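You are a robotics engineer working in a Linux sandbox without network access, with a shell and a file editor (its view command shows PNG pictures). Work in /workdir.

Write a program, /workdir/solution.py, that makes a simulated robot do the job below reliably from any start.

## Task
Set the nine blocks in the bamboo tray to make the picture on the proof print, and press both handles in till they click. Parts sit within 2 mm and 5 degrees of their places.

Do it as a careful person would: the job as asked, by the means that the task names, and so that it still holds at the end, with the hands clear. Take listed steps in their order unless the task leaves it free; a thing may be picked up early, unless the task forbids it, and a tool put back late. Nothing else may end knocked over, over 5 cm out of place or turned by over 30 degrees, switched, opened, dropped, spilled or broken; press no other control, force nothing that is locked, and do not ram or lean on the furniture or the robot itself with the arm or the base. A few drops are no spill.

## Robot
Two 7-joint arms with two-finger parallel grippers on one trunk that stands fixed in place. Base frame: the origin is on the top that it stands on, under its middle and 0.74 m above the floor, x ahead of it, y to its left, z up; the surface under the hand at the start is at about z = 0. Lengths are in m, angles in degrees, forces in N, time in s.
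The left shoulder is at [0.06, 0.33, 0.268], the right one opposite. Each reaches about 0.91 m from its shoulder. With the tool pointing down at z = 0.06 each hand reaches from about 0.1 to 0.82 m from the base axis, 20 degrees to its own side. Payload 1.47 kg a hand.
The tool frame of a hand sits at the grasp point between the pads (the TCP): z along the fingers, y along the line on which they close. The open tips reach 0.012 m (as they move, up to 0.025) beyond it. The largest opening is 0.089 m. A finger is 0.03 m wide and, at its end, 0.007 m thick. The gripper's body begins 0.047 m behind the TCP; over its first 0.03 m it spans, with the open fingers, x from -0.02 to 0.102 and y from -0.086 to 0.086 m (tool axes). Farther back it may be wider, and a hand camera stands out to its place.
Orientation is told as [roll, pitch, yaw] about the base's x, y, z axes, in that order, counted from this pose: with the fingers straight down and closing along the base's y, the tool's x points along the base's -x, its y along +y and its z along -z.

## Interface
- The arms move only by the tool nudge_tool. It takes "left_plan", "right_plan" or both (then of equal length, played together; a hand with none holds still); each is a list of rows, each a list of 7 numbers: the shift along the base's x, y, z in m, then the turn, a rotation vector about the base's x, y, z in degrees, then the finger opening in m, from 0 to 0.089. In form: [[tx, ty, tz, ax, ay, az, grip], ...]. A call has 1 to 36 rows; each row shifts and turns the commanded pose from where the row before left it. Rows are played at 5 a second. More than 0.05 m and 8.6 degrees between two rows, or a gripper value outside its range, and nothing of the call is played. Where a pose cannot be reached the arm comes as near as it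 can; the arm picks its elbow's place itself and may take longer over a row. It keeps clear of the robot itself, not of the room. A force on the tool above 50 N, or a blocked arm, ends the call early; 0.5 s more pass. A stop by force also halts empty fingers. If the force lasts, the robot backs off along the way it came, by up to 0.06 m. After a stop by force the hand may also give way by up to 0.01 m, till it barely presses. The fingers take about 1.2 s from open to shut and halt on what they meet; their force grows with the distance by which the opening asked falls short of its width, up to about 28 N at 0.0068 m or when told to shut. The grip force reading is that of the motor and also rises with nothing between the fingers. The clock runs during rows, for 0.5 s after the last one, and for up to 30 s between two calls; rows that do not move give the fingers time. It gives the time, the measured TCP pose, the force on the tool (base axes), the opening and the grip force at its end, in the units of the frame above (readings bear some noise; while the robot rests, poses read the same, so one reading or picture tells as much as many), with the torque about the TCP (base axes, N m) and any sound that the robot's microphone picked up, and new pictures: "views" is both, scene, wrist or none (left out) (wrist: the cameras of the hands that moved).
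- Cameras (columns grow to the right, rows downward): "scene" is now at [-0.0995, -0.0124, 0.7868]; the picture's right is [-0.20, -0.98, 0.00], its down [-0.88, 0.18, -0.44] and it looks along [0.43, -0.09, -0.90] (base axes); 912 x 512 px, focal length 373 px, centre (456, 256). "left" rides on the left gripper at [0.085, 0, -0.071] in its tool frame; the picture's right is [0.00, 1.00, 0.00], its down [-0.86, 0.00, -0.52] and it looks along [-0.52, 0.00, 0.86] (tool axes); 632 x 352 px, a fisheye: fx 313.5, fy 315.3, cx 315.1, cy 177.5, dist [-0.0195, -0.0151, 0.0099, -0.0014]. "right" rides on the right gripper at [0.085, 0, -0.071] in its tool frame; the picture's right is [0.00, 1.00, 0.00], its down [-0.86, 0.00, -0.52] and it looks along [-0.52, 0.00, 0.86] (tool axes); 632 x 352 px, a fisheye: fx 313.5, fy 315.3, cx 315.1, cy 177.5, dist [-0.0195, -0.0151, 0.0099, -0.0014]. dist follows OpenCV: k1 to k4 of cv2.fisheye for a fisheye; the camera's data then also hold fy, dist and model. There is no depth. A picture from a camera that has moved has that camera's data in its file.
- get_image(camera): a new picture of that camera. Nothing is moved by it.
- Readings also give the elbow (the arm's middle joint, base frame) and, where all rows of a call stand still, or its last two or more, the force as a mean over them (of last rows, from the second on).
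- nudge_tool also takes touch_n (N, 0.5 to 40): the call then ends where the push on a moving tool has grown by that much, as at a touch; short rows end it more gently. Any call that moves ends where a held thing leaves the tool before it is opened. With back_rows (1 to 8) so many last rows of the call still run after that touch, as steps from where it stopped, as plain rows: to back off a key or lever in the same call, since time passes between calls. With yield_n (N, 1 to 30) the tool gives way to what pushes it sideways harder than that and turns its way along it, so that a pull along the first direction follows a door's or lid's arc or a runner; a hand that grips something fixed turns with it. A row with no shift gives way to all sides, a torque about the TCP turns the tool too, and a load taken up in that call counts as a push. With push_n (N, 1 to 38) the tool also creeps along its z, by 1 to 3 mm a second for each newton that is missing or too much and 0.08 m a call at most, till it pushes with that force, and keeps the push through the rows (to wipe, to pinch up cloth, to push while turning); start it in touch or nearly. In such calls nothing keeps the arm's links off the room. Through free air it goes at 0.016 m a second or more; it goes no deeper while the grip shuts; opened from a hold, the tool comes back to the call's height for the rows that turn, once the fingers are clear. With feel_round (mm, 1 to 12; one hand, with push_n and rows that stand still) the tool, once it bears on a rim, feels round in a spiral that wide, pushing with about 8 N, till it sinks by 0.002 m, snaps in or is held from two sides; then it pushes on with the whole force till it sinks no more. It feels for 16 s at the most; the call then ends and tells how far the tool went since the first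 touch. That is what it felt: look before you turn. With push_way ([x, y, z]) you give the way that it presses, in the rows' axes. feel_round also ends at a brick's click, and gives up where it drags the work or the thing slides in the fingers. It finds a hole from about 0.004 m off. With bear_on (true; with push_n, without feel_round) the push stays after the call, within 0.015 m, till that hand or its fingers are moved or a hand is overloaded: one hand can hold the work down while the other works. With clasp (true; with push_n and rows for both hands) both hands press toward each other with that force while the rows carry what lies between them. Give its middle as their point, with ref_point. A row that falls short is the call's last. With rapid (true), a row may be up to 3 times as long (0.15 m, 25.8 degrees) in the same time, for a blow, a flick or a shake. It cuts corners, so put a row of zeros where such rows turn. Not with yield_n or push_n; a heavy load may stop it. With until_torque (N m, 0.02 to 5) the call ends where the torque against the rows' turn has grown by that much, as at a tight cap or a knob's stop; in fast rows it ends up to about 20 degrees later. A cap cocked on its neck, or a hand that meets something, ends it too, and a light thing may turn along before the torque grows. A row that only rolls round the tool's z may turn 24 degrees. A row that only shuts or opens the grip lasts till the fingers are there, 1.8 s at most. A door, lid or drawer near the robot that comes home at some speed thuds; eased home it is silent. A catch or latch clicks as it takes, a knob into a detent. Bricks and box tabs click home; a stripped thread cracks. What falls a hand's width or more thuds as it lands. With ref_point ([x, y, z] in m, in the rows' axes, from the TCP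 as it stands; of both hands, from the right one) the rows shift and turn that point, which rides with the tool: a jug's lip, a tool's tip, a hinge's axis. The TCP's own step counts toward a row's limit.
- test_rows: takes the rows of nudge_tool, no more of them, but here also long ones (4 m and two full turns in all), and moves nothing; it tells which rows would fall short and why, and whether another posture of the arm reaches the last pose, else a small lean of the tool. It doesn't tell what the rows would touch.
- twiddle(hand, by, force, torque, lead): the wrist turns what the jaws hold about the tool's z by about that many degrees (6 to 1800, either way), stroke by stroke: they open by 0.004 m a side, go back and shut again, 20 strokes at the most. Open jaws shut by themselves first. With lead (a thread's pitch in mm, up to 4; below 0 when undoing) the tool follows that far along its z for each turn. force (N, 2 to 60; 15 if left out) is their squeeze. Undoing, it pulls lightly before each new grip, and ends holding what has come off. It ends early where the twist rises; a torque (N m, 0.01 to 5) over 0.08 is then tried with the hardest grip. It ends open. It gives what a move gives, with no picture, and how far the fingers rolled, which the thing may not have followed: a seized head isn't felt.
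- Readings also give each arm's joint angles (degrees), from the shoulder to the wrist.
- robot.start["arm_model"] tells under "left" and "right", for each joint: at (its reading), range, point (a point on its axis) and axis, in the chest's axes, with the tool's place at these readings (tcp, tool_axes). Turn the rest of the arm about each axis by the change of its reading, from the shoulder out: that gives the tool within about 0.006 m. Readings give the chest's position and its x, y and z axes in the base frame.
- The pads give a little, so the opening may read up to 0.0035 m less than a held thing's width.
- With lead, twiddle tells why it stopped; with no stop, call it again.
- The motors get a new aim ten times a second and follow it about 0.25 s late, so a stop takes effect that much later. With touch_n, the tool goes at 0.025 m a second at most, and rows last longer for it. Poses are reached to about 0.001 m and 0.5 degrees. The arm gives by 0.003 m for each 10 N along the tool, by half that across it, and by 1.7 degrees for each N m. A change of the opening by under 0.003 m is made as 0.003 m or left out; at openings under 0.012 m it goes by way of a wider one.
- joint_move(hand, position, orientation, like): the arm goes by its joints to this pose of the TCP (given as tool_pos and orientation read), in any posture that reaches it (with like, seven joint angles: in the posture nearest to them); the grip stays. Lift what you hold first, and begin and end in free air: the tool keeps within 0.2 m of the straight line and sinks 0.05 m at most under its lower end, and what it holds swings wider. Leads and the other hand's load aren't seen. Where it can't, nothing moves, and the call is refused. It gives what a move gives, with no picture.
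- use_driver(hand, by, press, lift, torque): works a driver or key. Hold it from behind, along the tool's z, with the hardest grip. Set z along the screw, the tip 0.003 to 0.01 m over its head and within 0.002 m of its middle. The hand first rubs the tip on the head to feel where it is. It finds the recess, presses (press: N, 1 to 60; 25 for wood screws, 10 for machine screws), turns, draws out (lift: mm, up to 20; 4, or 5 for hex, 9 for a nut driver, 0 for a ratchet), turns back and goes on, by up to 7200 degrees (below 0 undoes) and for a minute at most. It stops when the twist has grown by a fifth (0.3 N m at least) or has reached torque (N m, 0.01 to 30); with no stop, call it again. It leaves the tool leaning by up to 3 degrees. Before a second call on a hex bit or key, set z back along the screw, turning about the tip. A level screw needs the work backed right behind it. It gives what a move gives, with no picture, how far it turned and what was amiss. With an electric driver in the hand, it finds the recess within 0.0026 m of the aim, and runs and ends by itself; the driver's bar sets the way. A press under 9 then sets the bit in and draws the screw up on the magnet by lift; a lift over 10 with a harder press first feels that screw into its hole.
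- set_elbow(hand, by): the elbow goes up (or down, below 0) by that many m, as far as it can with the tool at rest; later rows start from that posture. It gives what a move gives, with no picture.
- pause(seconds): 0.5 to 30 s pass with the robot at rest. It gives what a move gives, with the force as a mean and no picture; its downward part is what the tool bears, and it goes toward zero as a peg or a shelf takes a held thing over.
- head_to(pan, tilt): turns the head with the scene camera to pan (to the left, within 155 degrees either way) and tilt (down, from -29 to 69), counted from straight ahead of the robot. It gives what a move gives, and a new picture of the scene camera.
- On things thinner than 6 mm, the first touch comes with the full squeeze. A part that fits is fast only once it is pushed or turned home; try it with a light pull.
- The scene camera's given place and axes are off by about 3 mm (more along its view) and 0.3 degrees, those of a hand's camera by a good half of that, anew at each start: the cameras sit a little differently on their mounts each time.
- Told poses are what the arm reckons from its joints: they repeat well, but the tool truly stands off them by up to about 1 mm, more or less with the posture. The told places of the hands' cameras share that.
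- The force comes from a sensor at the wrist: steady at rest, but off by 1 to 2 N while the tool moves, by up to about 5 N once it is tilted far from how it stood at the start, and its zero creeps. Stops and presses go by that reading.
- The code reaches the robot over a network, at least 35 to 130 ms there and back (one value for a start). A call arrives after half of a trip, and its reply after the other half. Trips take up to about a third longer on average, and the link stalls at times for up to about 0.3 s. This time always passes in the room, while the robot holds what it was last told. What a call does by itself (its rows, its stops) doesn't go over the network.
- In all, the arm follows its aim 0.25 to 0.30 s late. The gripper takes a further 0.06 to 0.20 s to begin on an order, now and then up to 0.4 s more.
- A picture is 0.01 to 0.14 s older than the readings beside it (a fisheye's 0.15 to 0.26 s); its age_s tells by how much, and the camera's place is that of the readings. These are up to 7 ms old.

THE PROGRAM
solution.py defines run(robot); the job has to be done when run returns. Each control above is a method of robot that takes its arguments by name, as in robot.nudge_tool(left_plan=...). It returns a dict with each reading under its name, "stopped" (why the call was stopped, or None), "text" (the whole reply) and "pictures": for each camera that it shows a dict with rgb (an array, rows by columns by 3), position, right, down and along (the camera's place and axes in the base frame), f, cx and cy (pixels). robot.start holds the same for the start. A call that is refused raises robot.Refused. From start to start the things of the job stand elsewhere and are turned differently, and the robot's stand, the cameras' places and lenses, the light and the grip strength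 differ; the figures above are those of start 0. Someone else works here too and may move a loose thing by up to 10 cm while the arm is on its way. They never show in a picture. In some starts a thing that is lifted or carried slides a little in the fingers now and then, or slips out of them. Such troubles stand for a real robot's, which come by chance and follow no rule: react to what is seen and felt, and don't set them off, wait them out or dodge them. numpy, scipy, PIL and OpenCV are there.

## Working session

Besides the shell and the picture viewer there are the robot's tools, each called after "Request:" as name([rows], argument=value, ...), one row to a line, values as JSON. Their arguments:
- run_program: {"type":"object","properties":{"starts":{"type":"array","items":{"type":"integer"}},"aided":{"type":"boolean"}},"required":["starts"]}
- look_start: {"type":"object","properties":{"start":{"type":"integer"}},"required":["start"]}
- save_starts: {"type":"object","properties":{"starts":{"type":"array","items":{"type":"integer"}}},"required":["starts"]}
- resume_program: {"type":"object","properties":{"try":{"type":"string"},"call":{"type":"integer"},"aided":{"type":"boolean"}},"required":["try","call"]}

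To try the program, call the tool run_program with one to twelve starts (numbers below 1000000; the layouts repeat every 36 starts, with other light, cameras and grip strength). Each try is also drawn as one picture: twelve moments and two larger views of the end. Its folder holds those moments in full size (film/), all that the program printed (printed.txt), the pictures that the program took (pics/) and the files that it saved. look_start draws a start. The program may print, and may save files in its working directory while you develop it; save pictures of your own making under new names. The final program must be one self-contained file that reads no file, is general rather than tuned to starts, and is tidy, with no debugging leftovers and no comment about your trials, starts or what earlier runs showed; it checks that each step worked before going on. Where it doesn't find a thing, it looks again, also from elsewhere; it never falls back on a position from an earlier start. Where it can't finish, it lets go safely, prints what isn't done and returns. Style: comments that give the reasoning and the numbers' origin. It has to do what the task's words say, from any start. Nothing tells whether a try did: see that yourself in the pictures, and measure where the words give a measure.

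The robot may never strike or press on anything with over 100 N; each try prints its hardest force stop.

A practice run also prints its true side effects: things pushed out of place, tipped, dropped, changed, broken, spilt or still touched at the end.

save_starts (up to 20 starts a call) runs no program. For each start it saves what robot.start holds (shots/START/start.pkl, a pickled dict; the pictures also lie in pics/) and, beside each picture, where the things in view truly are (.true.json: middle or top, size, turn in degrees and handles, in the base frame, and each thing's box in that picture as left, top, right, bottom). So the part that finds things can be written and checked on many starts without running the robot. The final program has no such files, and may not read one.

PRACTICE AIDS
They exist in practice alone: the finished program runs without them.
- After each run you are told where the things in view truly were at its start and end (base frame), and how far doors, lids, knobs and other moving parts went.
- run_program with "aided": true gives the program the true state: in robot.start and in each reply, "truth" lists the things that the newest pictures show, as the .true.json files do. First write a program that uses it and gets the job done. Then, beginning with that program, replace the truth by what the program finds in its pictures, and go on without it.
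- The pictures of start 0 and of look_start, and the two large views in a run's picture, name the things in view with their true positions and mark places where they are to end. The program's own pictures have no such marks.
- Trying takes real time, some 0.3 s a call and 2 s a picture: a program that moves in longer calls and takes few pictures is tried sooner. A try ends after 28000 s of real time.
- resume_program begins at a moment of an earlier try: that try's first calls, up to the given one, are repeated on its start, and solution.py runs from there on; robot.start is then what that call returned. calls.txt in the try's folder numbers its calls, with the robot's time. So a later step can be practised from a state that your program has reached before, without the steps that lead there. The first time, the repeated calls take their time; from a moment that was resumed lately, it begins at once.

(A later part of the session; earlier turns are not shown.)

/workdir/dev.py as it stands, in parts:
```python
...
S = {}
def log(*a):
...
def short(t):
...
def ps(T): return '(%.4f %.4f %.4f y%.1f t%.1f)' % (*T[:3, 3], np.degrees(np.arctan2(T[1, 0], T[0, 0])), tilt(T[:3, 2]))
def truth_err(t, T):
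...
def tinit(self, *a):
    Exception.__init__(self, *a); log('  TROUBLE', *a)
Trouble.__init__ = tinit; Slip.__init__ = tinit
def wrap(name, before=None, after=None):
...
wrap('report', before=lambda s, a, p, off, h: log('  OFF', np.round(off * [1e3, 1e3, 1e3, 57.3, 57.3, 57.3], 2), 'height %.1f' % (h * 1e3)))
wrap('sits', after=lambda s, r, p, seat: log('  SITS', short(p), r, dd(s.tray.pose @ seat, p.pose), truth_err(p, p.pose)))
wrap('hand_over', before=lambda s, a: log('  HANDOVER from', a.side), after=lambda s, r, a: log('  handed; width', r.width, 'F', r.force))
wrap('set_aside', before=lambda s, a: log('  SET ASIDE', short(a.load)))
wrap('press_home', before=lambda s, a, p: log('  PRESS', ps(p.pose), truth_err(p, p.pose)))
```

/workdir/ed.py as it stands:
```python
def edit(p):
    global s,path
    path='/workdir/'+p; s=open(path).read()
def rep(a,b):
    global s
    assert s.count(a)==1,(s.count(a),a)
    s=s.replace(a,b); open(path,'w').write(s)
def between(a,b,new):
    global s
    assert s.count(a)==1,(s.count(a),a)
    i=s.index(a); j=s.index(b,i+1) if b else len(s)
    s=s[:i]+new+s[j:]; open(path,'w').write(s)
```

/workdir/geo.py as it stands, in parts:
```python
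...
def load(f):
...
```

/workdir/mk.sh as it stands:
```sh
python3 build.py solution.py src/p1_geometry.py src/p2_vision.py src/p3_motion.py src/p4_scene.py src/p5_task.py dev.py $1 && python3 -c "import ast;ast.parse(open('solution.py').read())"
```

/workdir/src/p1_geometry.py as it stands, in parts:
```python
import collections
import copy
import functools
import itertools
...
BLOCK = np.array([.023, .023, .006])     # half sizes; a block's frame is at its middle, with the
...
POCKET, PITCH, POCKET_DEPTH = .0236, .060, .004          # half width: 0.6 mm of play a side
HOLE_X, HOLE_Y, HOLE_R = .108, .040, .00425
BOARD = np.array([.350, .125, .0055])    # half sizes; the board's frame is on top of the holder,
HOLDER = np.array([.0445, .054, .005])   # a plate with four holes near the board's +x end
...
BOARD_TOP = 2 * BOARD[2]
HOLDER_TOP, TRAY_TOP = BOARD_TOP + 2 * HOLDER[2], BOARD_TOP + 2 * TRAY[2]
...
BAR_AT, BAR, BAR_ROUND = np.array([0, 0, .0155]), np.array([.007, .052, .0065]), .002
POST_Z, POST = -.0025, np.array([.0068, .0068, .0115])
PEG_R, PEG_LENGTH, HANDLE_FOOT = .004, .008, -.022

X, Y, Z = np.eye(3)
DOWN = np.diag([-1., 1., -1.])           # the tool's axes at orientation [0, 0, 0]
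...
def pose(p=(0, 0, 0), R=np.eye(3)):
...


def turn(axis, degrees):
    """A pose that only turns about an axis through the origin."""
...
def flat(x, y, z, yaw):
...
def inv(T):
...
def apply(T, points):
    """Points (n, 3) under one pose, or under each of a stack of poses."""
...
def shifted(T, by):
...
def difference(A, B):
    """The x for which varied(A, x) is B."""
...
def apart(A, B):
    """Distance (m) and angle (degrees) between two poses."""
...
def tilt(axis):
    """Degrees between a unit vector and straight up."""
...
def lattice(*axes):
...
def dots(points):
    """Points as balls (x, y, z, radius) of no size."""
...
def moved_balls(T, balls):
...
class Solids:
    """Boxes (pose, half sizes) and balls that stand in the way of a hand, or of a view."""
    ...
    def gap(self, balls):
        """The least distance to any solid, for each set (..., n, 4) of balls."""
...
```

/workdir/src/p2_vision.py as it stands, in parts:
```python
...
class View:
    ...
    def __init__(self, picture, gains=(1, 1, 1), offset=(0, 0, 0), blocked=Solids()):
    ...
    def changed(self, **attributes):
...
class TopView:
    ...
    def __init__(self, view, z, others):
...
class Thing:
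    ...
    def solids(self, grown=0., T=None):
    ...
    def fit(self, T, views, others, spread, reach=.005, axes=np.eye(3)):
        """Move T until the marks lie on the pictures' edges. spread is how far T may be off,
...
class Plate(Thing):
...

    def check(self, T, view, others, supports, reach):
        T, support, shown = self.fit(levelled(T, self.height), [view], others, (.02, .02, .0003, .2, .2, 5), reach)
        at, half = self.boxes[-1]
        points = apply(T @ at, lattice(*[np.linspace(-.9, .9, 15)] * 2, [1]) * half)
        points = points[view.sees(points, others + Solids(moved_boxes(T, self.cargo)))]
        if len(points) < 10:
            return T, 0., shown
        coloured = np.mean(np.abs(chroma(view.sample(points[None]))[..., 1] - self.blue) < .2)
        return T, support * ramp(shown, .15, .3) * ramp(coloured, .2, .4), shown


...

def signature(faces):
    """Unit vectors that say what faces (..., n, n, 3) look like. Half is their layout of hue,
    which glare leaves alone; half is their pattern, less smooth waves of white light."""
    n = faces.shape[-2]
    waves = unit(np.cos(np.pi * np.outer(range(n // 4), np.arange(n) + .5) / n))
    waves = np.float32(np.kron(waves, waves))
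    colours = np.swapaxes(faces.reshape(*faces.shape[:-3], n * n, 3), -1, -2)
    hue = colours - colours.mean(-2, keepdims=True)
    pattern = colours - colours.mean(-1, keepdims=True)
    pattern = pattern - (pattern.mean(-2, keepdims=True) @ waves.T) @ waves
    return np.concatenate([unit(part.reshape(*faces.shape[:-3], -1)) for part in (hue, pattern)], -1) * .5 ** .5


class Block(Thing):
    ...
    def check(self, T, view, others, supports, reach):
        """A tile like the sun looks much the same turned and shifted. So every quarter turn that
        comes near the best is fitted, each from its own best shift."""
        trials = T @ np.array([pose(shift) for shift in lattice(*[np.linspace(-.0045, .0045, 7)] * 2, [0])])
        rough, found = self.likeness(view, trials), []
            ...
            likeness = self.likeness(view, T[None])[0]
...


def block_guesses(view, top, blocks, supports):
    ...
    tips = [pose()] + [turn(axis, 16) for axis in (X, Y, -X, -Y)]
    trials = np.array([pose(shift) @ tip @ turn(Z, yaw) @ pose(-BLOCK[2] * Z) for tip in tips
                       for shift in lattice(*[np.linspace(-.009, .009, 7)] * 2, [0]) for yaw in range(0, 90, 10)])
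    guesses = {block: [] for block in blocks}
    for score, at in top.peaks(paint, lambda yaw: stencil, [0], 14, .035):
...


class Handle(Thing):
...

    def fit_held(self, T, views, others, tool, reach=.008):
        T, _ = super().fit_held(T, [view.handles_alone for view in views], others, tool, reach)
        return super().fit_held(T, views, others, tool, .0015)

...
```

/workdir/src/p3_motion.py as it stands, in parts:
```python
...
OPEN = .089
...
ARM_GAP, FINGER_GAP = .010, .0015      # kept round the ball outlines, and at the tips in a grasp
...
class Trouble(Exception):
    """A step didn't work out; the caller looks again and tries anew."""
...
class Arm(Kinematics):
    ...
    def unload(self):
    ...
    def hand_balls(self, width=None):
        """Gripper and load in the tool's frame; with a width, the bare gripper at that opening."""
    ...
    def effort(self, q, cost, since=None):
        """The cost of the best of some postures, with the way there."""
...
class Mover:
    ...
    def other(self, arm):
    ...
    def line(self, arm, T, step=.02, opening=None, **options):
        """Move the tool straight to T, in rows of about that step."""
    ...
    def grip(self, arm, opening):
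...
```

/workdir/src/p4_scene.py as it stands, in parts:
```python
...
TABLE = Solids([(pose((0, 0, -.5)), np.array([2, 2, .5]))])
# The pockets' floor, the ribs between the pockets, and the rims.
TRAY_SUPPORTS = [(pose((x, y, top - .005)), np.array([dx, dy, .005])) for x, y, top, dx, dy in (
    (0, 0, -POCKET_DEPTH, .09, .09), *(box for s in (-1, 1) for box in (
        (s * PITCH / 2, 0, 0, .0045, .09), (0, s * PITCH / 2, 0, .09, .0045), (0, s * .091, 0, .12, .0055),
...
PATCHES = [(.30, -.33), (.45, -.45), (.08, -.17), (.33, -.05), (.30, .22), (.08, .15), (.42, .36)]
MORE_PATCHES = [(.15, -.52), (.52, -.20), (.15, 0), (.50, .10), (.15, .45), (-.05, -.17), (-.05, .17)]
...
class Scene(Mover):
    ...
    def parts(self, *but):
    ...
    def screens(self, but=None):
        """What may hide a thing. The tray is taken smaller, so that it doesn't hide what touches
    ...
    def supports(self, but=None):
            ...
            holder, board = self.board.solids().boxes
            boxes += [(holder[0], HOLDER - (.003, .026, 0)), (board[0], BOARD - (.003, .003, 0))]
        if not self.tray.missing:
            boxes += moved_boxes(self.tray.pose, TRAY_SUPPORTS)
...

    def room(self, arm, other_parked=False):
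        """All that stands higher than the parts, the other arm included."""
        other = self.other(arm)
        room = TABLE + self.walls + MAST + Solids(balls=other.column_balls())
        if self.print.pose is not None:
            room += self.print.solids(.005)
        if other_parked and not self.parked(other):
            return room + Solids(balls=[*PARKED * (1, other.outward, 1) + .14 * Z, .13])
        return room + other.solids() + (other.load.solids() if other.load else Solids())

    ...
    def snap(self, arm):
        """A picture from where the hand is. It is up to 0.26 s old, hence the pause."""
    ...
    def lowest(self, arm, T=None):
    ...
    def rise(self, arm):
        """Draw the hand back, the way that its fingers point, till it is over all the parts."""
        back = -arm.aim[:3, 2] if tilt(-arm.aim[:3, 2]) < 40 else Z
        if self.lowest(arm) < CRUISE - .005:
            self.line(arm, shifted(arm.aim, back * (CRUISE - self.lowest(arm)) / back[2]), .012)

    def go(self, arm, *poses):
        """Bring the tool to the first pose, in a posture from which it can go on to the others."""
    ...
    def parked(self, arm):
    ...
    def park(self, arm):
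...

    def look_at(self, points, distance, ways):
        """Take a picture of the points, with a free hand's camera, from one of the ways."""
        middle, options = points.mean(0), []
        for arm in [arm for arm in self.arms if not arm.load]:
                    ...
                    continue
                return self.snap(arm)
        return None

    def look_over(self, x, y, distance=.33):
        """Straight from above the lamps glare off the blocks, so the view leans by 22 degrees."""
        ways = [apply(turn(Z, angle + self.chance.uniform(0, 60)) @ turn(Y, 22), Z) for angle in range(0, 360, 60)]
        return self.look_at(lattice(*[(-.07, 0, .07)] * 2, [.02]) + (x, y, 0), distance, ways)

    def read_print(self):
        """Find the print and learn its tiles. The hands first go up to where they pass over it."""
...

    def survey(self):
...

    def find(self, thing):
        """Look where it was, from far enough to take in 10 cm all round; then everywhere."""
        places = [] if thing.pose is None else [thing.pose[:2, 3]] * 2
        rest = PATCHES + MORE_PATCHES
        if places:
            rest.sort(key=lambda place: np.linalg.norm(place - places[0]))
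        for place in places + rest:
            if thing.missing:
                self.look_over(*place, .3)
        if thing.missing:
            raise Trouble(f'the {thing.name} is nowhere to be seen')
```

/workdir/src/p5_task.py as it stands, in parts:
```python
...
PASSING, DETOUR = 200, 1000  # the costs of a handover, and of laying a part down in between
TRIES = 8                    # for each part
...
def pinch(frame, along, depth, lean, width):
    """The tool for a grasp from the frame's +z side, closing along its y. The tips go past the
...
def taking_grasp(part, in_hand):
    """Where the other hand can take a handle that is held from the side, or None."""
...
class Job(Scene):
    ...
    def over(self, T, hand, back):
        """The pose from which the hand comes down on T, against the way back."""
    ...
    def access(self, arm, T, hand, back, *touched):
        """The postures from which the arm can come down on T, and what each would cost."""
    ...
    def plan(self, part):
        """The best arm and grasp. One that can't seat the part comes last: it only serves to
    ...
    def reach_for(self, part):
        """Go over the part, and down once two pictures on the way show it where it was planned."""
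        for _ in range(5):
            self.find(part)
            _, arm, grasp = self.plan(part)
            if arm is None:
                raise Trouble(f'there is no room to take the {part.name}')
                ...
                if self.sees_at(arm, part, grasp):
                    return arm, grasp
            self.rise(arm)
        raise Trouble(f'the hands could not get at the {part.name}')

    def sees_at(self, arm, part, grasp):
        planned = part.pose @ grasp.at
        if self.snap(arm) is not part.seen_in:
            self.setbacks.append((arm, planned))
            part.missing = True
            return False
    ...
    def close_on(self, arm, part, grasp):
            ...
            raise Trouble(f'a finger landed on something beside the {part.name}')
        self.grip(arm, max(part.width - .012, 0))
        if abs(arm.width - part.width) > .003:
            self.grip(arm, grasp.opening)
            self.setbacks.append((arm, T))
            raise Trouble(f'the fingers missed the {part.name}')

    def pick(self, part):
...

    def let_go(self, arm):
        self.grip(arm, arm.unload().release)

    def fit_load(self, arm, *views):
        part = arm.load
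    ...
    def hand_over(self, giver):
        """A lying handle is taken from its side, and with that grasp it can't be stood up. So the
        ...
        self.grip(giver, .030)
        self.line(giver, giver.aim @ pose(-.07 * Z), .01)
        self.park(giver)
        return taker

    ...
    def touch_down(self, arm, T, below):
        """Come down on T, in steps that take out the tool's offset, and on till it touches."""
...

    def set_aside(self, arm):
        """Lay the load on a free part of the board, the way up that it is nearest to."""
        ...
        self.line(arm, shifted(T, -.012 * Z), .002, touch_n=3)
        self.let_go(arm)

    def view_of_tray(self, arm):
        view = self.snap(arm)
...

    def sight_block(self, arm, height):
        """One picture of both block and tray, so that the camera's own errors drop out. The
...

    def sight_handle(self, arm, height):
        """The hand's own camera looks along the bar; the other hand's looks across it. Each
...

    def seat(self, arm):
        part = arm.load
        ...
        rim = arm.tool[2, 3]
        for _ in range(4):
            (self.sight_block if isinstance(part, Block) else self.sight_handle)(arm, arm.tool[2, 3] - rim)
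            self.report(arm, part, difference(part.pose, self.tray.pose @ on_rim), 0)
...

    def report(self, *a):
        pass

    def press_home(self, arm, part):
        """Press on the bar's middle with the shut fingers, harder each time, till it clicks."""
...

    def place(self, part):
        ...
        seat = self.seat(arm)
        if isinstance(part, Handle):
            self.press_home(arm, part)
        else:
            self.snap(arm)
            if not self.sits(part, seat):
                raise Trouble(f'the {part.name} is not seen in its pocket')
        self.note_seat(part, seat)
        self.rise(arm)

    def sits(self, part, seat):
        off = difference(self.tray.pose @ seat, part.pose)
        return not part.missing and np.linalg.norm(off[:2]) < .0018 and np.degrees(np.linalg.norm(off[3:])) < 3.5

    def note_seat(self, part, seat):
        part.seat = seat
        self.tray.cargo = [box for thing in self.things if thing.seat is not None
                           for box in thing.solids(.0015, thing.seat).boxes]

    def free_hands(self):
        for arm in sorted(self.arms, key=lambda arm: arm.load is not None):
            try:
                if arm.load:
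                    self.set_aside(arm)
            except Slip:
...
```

```bash
cd /workdir && python3 - <<'E'
from ed import *
edit('src/p2_vision.py')
rep('''    def check(self, T, view, others, supports, reach):
        """A tile like the sun''','''    def shows_at(self, T, view, others):
        """Is it there, to 1.5 mm, and the right way round?"""
        likeness = self.likeness(view, T @ shifts(.0015, 3)).max(0)
        return likeness.argmax() == 0 and likeness[0] > .75

    def check(self, T, view, others, supports, reach):
        """A tile like the sun''')
rep("trials = T @ np.array([pose(shift) for shift in lattice(*[np.linspace(-.0045, .0045, 7)] * 2, [0])])","trials = T @ shifts(.0045, 7)")
rep('''    trials = np.array([pose(shift) @ tip @ turn(Z, yaw) @ pose(-BLOCK[2] * Z) for tip in tips
                       for shift in lattice(*[np.linspace(-.009, .009, 7)] * 2, [0]) for yaw in range(0, 90, 10)])
''','''    trials = np.array([shift @ tip @ turn(Z, yaw) @ pose(-BLOCK[2] * Z) for tip in tips
                       for shift in shifts(.009, 7) for yaw in range(0, 90, 10)])
''')
rep('''def signature(faces):''','''def shifts(most, count):
    return np.array([pose(shift) for shift in lattice(*[np.linspace(-most, most, count)] * 2, [0])])


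def signature(faces):''')
rep('''    def fit_held(self, T, views, others, tool, reach=.008):
''','''    def support_at(self, T, views, others):
        return self.fit(T, views, others, (.0003, .0003, .0003, .3, .3, .3), .0015)[1]

    def shows_at(self, T, view, others):
        return self.support_at(T, [view], others) > self.sure

    def fit_held(self, T, views, others, tool, reach=.008):
''')
edit('src/p4_scene.py')
rep('''            boxes += [(holder[0], HOLDER - (.003, .026, 0)), (board[0], BOARD - (.003, .003, 0))]
''','''            boxes += [(holder[0], HOLDER - (.003, .026, 0)), (holder[0] @ pose(-PEG_LENGTH * Z), HOLDER),
                      (board[0], BOARD - (.003, .003, 0))]
''')
rep('''# The pockets' floor, the ribs between the pockets, and the rims.''','''# The floors of pockets and holes, the ribs between the pockets, and the rims.''')
rep("(0, 0, -POCKET_DEPTH, .09, .09), *(box","(0, 0, -POCKET_DEPTH, .09, .09), (0, 0, -LOOSE_DEPTH, .12, .09), *(box")
rep('''        back = -arm.aim[:3, 2] if tilt(-arm.aim[:3, 2]) < 40 else Z
''','''        other = self.other(arm)
        beside = other.solids() + (other.load.solids() if other.load else Solids())
        if beside.gap(moved_balls(arm.tool, arm.hand_balls())) < ARM_GAP:
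            self.line(arm, arm.aim @ pose(-.07 * Z), .01, touch_n=15)
        back = -arm.aim[:3, 2] if tilt(-arm.aim[:3, 2]) < 40 else Z
''')
rep("till it is over all the parts.","till it is clear of the other\n        hand and over all the parts.")
rep('''    def look_at(self, points, distance, ways):
        """Take a picture of the points, with a free hand's camera, from one of the ways."""
''','''    def aim_camera(self, points, distance, ways):
        """Bring a free hand to where its camera sees the points from one of the ways, and return
        its arm; None if there is no such place."""
''')
rep('''                return self.snap(arm)
        return None
''','''                return arm
        return None

    def look_at(self, points, distance, ways=None):
        """Straight from above the lamps glare off the blocks, so a view leans by 22 degrees."""
        ways = ways or [apply(turn(Z, angle + self.chance.uniform(0, 60)) @ turn(Y, 22), Z) for angle in range(0, 360, 60)]
        arm = self.aim_camera(points, distance, ways)
        return arm and self.snap(arm)
''')
between('    def look_over','    def read_print','''    def look_over(self, x, y, distance=.33):
        return self.look_at(lattice(*[(-.07, 0, .07)] * 2, [.02]) + (x, y, 0), distance)

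''')
between('    def find(self',None,'''    def find(self, thing):
        """Look where it was, from far enough to take in 10 cm all round; then everywhere."""
        places = PATCHES + MORE_PATCHES
        if thing.pose is not None:
            last = thing.pose[:2, 3]
            places = [last, last] + sorted(places, key=lambda place: np.linalg.norm(place - last))
        for place in places:
            if thing.missing:
                self.look_over(*place, .3)
        return not thing.missing
''')
edit('src/p1_geometry.py')
rep("PEG_R, PEG_LENGTH, HANDLE_FOOT = .004, .008, -.022\n","PEG_R, PEG_LENGTH, HANDLE_FOOT = .004, .008, -.022\nLOOSE_DEPTH = .007                       # how far the pegs go in before the catch resists\n")
edit('src/p5_task.py')
rep('''            self.find(part)
            _, arm, grasp = self.plan(part)
''','''            if not self.find(part):
                raise Trouble(f'the {part.name} is nowhere to be seen')
            _, arm, grasp = self.plan(part)
''')
rep('''        self.line(giver, giver.aim @ pose(-.07 * Z), .01)
''','')
between('    def set_aside','    def view_of_tray','''    def free_place(self, arm):
        """The tool's pose with the load 5 mm over a free part of the board, lying the way up
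        that it is nearest to."""
        part, options = arm.load, []
        upright = pose(R=np.round(DOWN @ part.in_hand[:3, :3]))
        outline = apply(upright, part.outline[:, :3])
        # Wider by 25 mm all round, to leave room for the fingers when it is taken up again.
        spread = dots(outline + .025 * np.sign(outline) * (1, 1, 0))
        for x, y, yaw in lattice(np.arange(-.57, -.05, .06), (-.05, 0, .05), range(0, 360, 60)):
            place = self.board.pose @ flat(x, y, BOARD_TOP - HOLDER_TOP - outline[:, 2].min() + .005, yaw)
            T = place @ upright @ inv(part.in_hand)
            hand = np.vstack([arm.hand_balls(part.release), moved_balls(inv(T) @ place, spread)])
            options.append((arm.effort(*self.access(arm, T, hand, Z, part)) + 1000 * abs(place[1, 3]), T))
        cost, T = min(options, key=lambda option: option[0])
        if cost == np.inf:
            raise Trouble(f'there is no room to lay the {part.name} down')
        return T

    def set_aside(self, arm):
        """Lay the load down in a free place, or else where the hand is."""
        for _ in range(3):
            with contextlib.suppress(Trouble):
                self.park(self.other(arm))
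                T = self.free_place(arm)
                self.go(arm, self.over(T, arm.hand_balls(), Z), T)
                break
        self.line(arm, shifted(arm.aim, -self.lowest(arm) * Z), .003, touch_n=3)
        self.let_go(arm)

''')
between('    def sight_handle','    def seat(self','''    def bring_viewer(self, arm):
        """The hand's own camera looks along the bar; the other hand's is to look across it."""
        handle = arm.load
        points = apply(handle.pose, lattice([0], (-.052, -.04, .04, .052), (-.02, 0, .02)))
        for distance, angles in ((.20, (0, 20, -20)), (.24, (0, 25, -25, 50, -50))):
            ways = [(handle.pose @ turn(Z, side + angle) @ turn(Y, lean))[:3, 2]
                    for side in (0, 180) for angle in angles for lean in (42, 52)]
            if self.aim_camera(points, distance, ways):
                break

    def both_views(self, arm):
        """Each picture is tied to the tray that it shows, so that the two arms' errors drop out."""
        side = self.snap(self.other(arm))
        tray, usable = self.tray.pose, side is self.tray.seen_in and not self.parked(self.other(arm))
        own = self.view_of_tray(arm)
        return [side.changed(pose=self.tray.pose @ inv(tray) @ side.pose), own] if usable else [own]

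    def sight_handle(self, arm):
        views = self.both_views(arm)
        self.fit_load(arm, views[0])
        self.fit_load(arm, *views)

    def drops_in(self, arm, seat):
        """The pegs have 0.25 mm of play, but chamfered ends. Between fingers that are 2.5 mm
        loose on each side the handle can't topple, and finds the holes by its own weight."""
        in_hand, held, handle = arm.load.in_hand, arm.load.pose, arm.unload()
        self.grip(arm, handle.width + .005)
        views, others = self.both_views(arm), self.screens(handle)
        dropped = self.tray.pose @ pose((PEG_LENGTH - LOOSE_DEPTH) * Z) @ seat
        if handle.support_at(dropped, views, others) > .8 * handle.support_at(held, views, others):
            handle.pose = dropped
            return True
        self.squeeze(arm, handle)
        arm.load, handle.in_hand, handle.missing = handle, in_hand, False
        return False

''')
between('        for _ in range(4):\n            (self.sight_block','    def report','''        if isinstance(part, Handle):
            self.bring_viewer(arm)
        for _ in range(4):
            if isinstance(part, Block):
                self.sight_block(arm, arm.tool[2, 3] - rim)
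            else:
                self.sight_handle(arm)
            self.report(arm, part, difference(part.pose, self.tray.pose @ on_rim), 0)
            T = self.tray.pose @ on_rim @ inv(part.in_hand)
            self.line(arm, shifted(arm.aim, (rim + .005 - arm.tool[2, 3]) * Z))
            self.touch_down(arm, T, part.depth + .003)
            sunk = arm.tool[2, 3] < rim - .6 * part.depth or isinstance(part, Handle) and self.drops_in(arm, seat)
            if sunk:
                break
        if arm.load:
            arm.unload()
        self.grip(arm, part.release)
        self.line(arm, shifted(arm.aim, .03 * Z), .006)
        if not sunk:
            raise Trouble(f'the {part.name} does not go in')
        return seat

''')
rep('''        self.grip(arm, max(part.width - .012, 0))
        if abs(arm.width - part.width) > .003:
            self.grip(arm, grasp.opening)
            self.setbacks.append((arm, T))
            raise Trouble(f'the fingers missed the {part.name}')
''','''        self.squeeze(arm, part)

    def squeeze(self, arm, part):
        """12 mm under its width gives the full grip, and shows at once when it is gone."""
        self.grip(arm, part.width - .012)
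        if abs(arm.width - part.width) > .003:
            self.grip(arm, part.release)
            self.setbacks.append((arm, arm.tool))
            raise Trouble(f'the fingers missed the {part.name}')
''')
rep('''    def let_go(self, arm):
        self.grip(arm, arm.unload().release)

''','')
rep("        self.let_go(arm)\n","        self.grip(arm, arm.unload().release)\n")
between('    def press_home',None,'''    def press_home(self, arm, handle, seat):
        """Press on the bar's middle with the shut fingers, harder each time, till it clicks. A
        light touch first tells by its height that the pegs are in their holes."""
        top = self.tray.pose @ seat @ pose(BAR_AT + BAR[2] * Z)
        T = min((pinch(top @ turn(Z, yaw), 0, 0, 0, 0) for yaw in (90, -90)), key=lambda T: apart(T, arm.tool)[1])
        self.line(arm, shifted(T, .02 * Z), opening=0)
        self.grip(arm, 0)
        self.line(arm, shifted(T, -.005 * Z), .002, touch_n=3)
        if abs(arm.tool[2, 3] - T[2, 3]) < .004:
            clicks = self.clicks
            for force in (20, 30, 40):
                # The arm gives by 3 mm for each 10 N.
                self.line(arm, shifted(T, -(.006 + .0003 * force) * Z), .001, touch_n=force)
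                if self.clicks > clicks:
                    return
        raise Trouble(f'the {handle.name} does not click')

    def place(self, part):
        arm = self.pick(part)
        if taking_grasp(part, part.in_hand) is not None:
            arm = self.hand_over(arm)
        seat = self.seat(arm)
        if isinstance(part, Handle):
            self.press_home(arm, part, seat)
        else:
            view = self.view_of_tray(arm)
            if not part.shows_at(self.tray.pose @ seat, view, self.screens(part)):
                raise Trouble(f'the {part.name} is not seen in its pocket')
        self.note_seat(part, seat)
        self.rise(arm)

    def note_seat(self, part, seat):
        part.seat, part.missing = seat, seat is None
        part.pose = part.pose if seat is None else self.tray.pose @ seat
        self.tray.cargo = [box for thing in self.things if thing.seat is not None
                           for box in thing.solids(.0015, thing.seat).boxes]

    # -- the whole job --------------------------------------------------------------------
    def free_hands(self):
        for arm in sorted(self.arms, key=lambda arm: arm.load is not None):
            with contextlib.suppress(Slip):
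                if arm.load:
                    self.set_aside(arm)
            if arm.width > arm.opening + .003:
                self.grip(arm, min(arm.width + .006, OPEN))
            self.rise(arm)

    def set_all(self, parts):
        failures, sought = collections.Counter(), set()
        while todo := [part for part in parts if part.seat is None and failures[part] < TRIES]:
            # What is missing may lie in the way of the rest, so it is looked for first.
            sought |= {part for part in todo if part not in sought and not self.find(part)}
            if not (self.find(self.tray) or self.find(self.tray)):
                raise Trouble('the tray is nowhere to be seen')
            # From right to left, so that the arms change over once; awkward parts wait for more room.
            ready = sorted((part for part in todo if not part.missing), key=lambda part: (failures[part], part.pose[1, 3]))
            part = next((part for part in ready if self.plan(part).cost < 550), None) or min(
                ready, key=lambda part: self.plan(part).cost + DETOUR * failures[part], default=todo[0])
            try:
                self.place(part)
            except (Trouble, Slip):
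                failures[part] += 1 if ready else 4
                self.free_hands()

    def draw_tray_in(self):
        """Where a handle's place juts out over the board's edge, pressing there would tip the tray.
        So the tray is slid in just that far, by its middle block."""
        ends = apply(inv(self.board.pose) @ self.tray.pose, [-HOLE_X * X, HOLE_X * X])[:, 1]
        way = (np.clip(ends, -BOARD[1], BOARD[1]) - ends).sum() * self.board.pose[:3, 1]
        if .008 < np.linalg.norm(way) < .045:
            block = self.tiles[1, 1]
            seat, block.seat = block.seat, None
            try:
                arm, grasp = self.reach_for(block)
                self.close_on(arm, block, grasp)
                start = arm.tool[:3, 3]
                self.line(arm, shifted(arm.aim, way), .003, touch_n=25)
                self.tray.pose = shifted(self.tray.pose, arm.tool[:3, 3] - start)
                self.grip(arm, block.release)
            finally:
                self.note_seat(block, seat)
                self.free_hands()

    def inspect(self):
        """Look at all that has been seated. What doesn't show there in any of four views is to be done again."""
        doubtful = [thing for thing in self.things if thing.seat is not None]
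        for _ in range(4):
            if doubtful and self.find(self.tray):
                view = self.look_at(np.vstack([apply(part.pose, part.outline[::9, :3]) for part in doubtful]), .27)
                if view and view is self.tray.seen_in:
                    doubtful = [part for part in doubtful if not part.shows_at(part.pose, view, self.screens(part))]
        for part in doubtful:
            self.note_seat(part, None)

    def left_over(self, parts):
        return [part.name for part in parts if part.seat is None]

    def do(self):
        self.read_print()
        self.survey()
        if not self.find(self.board):
            raise Trouble('the board is nowhere to be seen')
        for _ in range(3):
            self.set_all(self.blocks)
            self.inspect()
            if not self.left_over(self.blocks):
                with contextlib.suppress(Trouble):
                    self.draw_tray_in()
                self.set_all(self.handles)
                self.inspect()
                if not self.left_over(self.blocks + self.handles):
                    return
        raise Trouble('not in place: ' + ', '.join(self.left_over(self.blocks + self.handles)))


def run(robot):
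    job = Job(robot)
    try:
        job.do()
        print('Done: the nine blocks make the picture, and both handles have clicked home.')
    except Trouble as trouble:
        print(f'Not done: {trouble}.')
    with contextlib.suppress(Trouble):
        job.free_hands()
        for arm in job.arms:
            job.park(arm)
''')
edit('src/p1_geometry.py')
rep("import copy\n","import contextlib\nimport copy\n")
edit('dev.py')
between("wrap('sits'","wrap('hand_over'","wrap('note_seat', before=lambda s, p, seat: log('  SEAT' if seat is not None else '  UNSEAT', short(p), truth_err(p, s.tray.pose @ seat) if seat is not None else ''))\nwrap('drops_in', after=lambda s, r, a, seat: log('  drops in', r))\nwrap('inspect', before=lambda s: log('== INSPECT'))\nwrap('draw_tray_in', before=lambda s: log('== DRAW', ps(s.tray.pose)), after=lambda s, r: log('  tray', ps(s.tray.pose)))\n")
rep("wrap('press_home', before=lambda s, a, p:","wrap('press_home', before=lambda s, a, p, q:")
rep("Exception.__init__(self, *a); log('  TROUBLE', *a)","Exception.__init__(self, *a); log('  TROUBLE', *a); S.setdefault('tr', []).append(str(a[0]))")
E
cat > exp0.py <<'E'
_run = run
def run(robot):
    t0 = time.time(); _run(robot)
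    c = collections.Counter(re.sub(r'block in row \d, column \d', 'block', re.sub(r'handle \d', 'handle', t))[:60] for t in S.get('tr', []))
    print('views', S['k'], 'real %.0f' % (time.time() - t0), dict(c))
E
sh mk.sh exp0.py
```

```text
(no output)
```

Request:
run_program(starts=[0,9,13], aided=true)

```text
start 0: the program ran to its end; ended at 1282 s after 875 calls; force stops 1, the hardest at 50 N; side effects: none; picture: runs/017_start0/film.png
truly, at the start (base frame, m): bamboo tray middle [0.265, -0.05, 0.019], turned -90.0 degrees; blue picture block middle [-0.01, -0.202, 0.006], turned 151.0 degrees; white picture block middle [0.315, 0.131, 0.017], turned -159.0 degrees; yellow picture block middle [0.222, 0.151, 0.017], turned -48.0 degrees; green picture block middle [0.243, -0.212, 0.017], turned 83.0 degrees; red picture block middle [0.418, 0.148, 0.006], turned -171.0 degrees; orange picture block middle [0.145, 0.125, 0.017], turned 13.0 degrees; teal picture block middle [0.297, -0.472, 0.006], turned 91.0 degrees; purple picture block middle [0.206, 0.303, 0.016], turned -63.0 degrees; pink picture block middle [0.291, 0.259, 0.017], turned -5.0 degrees; tray handle middle [0.198, -0.44, 0.013], turned -57.0 degrees; tray handle middle [0.346, -0.308, 0.018], turned 15.0 degrees; proof print middle [0.556, 0.012, 0.133], turned -90.0 degrees; picture work board middle [0.26, -0.05, 0.011], turned -90.0 degrees
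truly, at the end (base frame, m): bamboo tray middle [0.263, -0.049, 0.019], turned -90.0 degrees; blue picture block middle [0.323, 0.011, 0.029], turned -90.0 degrees; white picture block middle [0.324, -0.049, 0.029], turned -90.0 degrees; yellow picture block middle [0.324, -0.109, 0.029], turned -90.0 degrees; green picture block middle [0.263, 0.011, 0.029], turned -90.0 degrees; red picture block middle [0.263, -0.049, 0.029], turned -90.0 degrees; orange picture block middle [0.264, -0.108, 0.029], turned -90.0 degrees; teal picture block middle [0.203, 0.011, 0.029], turned -89.0 degrees; purple picture block middle [0.204, -0.049, 0.029], turned -90.0 degrees; pink picture block middle [0.203, -0.109, 0.029], turned -90.0 degrees; tray handle middle [0.263, 0.059, 0.041], turned 90.0 degrees; tray handle middle [0.264, -0.157, 0.041], turned 90.0 degrees
Done: the nine blocks make the picture, and both handles have clicked home.
views 131 real 1314 {'joint_move was refused: it found no way there; nothing moved': 3, 'the right arm stopped on its way: None': 1, 'the block slipped out of the fingers': 6, 'the tray is not where it was': 7, 'the handle slipped out of the fingers': 1, 'the right arm came out in another posture': 2, 'the handle is not seen in the fingers': 1}

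start 9: the program ran to its end; ended at 6051 s after 4080 calls; force stops 0; side effects: none; picture: runs/017_start9/film.png
truly, at the start (base frame, m): bamboo tray middle [0.309, -0.076, 0.018], turned -2.0 degrees; blue picture block middle [0.132, -0.12, 0.016], turned -34.0 degrees; white picture block middle [0.191, 0.285, 0.017], turned 80.0 degrees; yellow picture block middle [0.409, 0.088, 0.012], turned -106.0 degrees; green picture block middle [0.117, -0.231, 0.012], turned 103.0 degrees; red picture block middle [0.23, 0.131, 0.017], turned 104.0 degrees; orange picture block middle [0.46, 0.237, 0.006], turned -152.0 degrees; teal picture block middle [0.404, -0.257, 0.012], turned -7.0 degrees; purple picture block middle [0.023, 0.112, 0.006], turned -46.0 degrees; pink picture block middle [0.269, 0.293, 0.017], turned 109.0 degrees; tray handle middle [0.172, -0.363, 0.018], turned 171.0 degrees; tray handle middle [0.351, -0.387, 0.018], turned -152.0 degrees; proof print middle [0.559, -0.078, 0.133], turned -91.0 degrees; picture work board middle [0.26, -0.048, 0.011], turned -90.0 degrees
truly, at the end (base frame, m): bamboo tray middle [0.309, -0.075, 0.018], turned -2.0 degrees; blue picture block middle [0.25, -0.014, 0.029], turned -2.0 degrees; white picture block middle [0.209, 0.112, 0.017], turned 30.0 degrees; yellow picture block middle [0.371, -0.017, 0.027], turned -2.0 degrees; green picture block middle [0.426, -0.325, 0.006], turned 61.0 degrees; red picture block middle [0.308, 0.113, 0.017], turned 30.0 degrees; orange picture block middle [0.37, -0.076, 0.027], turned -1.0 degrees; teal picture block middle [0.247, -0.133, 0.029], turned -2.0 degrees; purple picture block middle [0.308, -0.135, 0.028],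 turned -2.0 degrees; pink picture block middle [0.368, -0.137, 0.027], turned -2.0 degrees; tray handle middle [0.173, -0.363, 0.018], turned 171.0 degrees; tray handle middle [0.351, -0.388, 0.018], turned -152.0 degrees
Not done: not in place: block in row 1, column 2, block in row 2, column 1, block in row 2, column 2, handle 1, handle 2.
views 801 real 7106 {'a finger landed on something beside the block': 4, 'joint_move was refused: it found no way there; nothing moved': 19, 'the tray is not where it was': 46, 'the block does not go in': 17, 'the block slipped out of the fingers': 8, 'the left arm came out in another posture': 7, 'the block is nowhere to be seen': 12, 'the left arm stopped on its way: None': 2, 'there is no room to take the block': 8, 'no clear way for the right arm': 3, 'the fingers missed the block': 1, 'not in place: block, block, block, handle, handle': 1}

start 13: the program ran to its end; ended at 3806 s after 2656 calls; force stops 1, the hardest at 50 N; side effects: none; picture: runs/017_start13/film.png
truly, at the start (base frame, m): bamboo tray middle [0.315, 0.1, 0.019], turned -90.0 degrees; blue picture block middle [0.371, -0.062, 0.017], turned 173.0 degrees; white picture block middle [0.174, 0.393, 0.014], turned 10.0 degrees; yellow picture block middle [0.359, 0.464, 0.013], turned -72.0 degrees; green picture block middle [0.13, -0.134, 0.006], turned -177.0 degrees; red picture block middle [0.482, 0.409, 0.006], turned -124.0 degrees; orange picture block middle [0.113, 0.02, 0.006], turned -152.0 degrees; teal picture block middle [0.24, -0.104, 0.017], turned 82.0 degrees; purple picture block middle [0.457, 0.278, 0.012], turned -162.0 degrees; pink picture block middle [0.214, 0.323, 0.017], turned -4.0 degrees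; tray handle middle [0.423, -0.178, 0.018], turned -3.0 degrees; tray handle middle [0.326, -0.251, 0.028], turned -77.0 degrees; proof print middle [0.612, 0.083, 0.133], turned -90.0 degrees; picture work board middle [0.31, 0.1, 0.011], turned -90.0 degrees; white printed t-shirt middle [0.236, 0.765, 0.024], its own corners (two of the hem, then the upper outer ends) [[0.229, 0.795, 0.001], [0.217, 0.773, 0.001], [0.26, 0.716, 0.001], [0.156, 0.781, 0.007]], the middle of its top edge [0.297, 0.766, 0.01], 23% lying open
truly, at the end (base frame, m): bamboo tray middle [0.315, 0.101, 0.019], turned -90.0 degrees; blue picture block middle [0.376, 0.161, 0.029], turned -90.0 degrees; white picture block middle [0.36, 0.322, 0.017], turned -90.0 degrees; yellow picture block middle [0.375, 0.04, 0.029], turned -89.0 degrees; green picture block middle [0.315, 0.16, 0.029], turned -90.0 degrees; red picture block middle [0.315, 0.1, 0.029], turned -90.0 degrees; orange picture block middle [0.315, 0.04, 0.029], turned -90.0 degrees; teal picture block middle [0.255, 0.161, 0.029], turned -90.0 degrees; purple picture block middle [0.255, 0.1, 0.029], turned -91.0 degrees; pink picture block middle [0.255, 0.04, 0.029], turned -90.0 degrees; tray handle middle [0.423, -0.179, 0.018], turned -3.0 degrees; tray handle middle [0.327, -0.257, 0.017], turned -90.0 degrees
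Not done: not in place: block in row 1, column 2, handle 1, handle 2.
views 455 real 4104 {'joint_move was refused: it found no way there; nothing moved': 3, 'the block does not go in': 5, 'a finger landed on something beside the block': 1, 'the tray is not where it was': 46, 'the block is not seen in the fingers': 3, 'the block slipped out of the fingers': 7, 'there is no room to take the block': 1, 'the hands could not get at the block': 21, 'not in place: block, handle, handle': 1}
```

```bash
cd /workdir; ls; wc -l src/*.py dev.py exp0.py; ls runs | tail -20
```

```text
build.py
dev.py
ed.py
exp0.py
exp1.py
exp2.py
exp3.py
exp4.py
exp5.py
exp6.py
exp7.py
exp8.py
exp9.py
explib.py
geo.py
lib0.py
mk.sh
mont.py
pics
runs
shots
solution.py
src
src_ctx3
start0
survey.py
survey2.py
sv.py
t_all.py
t_b1.py
t_b2.py
t_b3.py
t_c1.py
t_c2.py
t_c3.py
t_carve.py
t_cast.py
t_f1.py
t_f2.py
t_f3.py
t_h1.py
t_h2.py
t_kin.py
t_motion.py
t_o.py
t_plan.py
t_print.py
t_rect.py
t_rep.py
t_s.py
t_s2.py
t_s3.py
tmp
vt.py
   312 src/p1_geometry.py
   583 src/p2_vision.py
   225 src/p3_motion.py
   296 src/p4_scene.py
   453 src/p5_task.py
    84 dev.py
     5 exp0.py
  1958 total
009_start25
009_start3
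009_start31
009_start32
009_start8
009_start9
010_start0
010_start13
010_start9
011_start0
012_start0
012_start13
013_start31
014_start31
015_start15
015_start31
016_start31
017_start0
017_start13
017_start9
```

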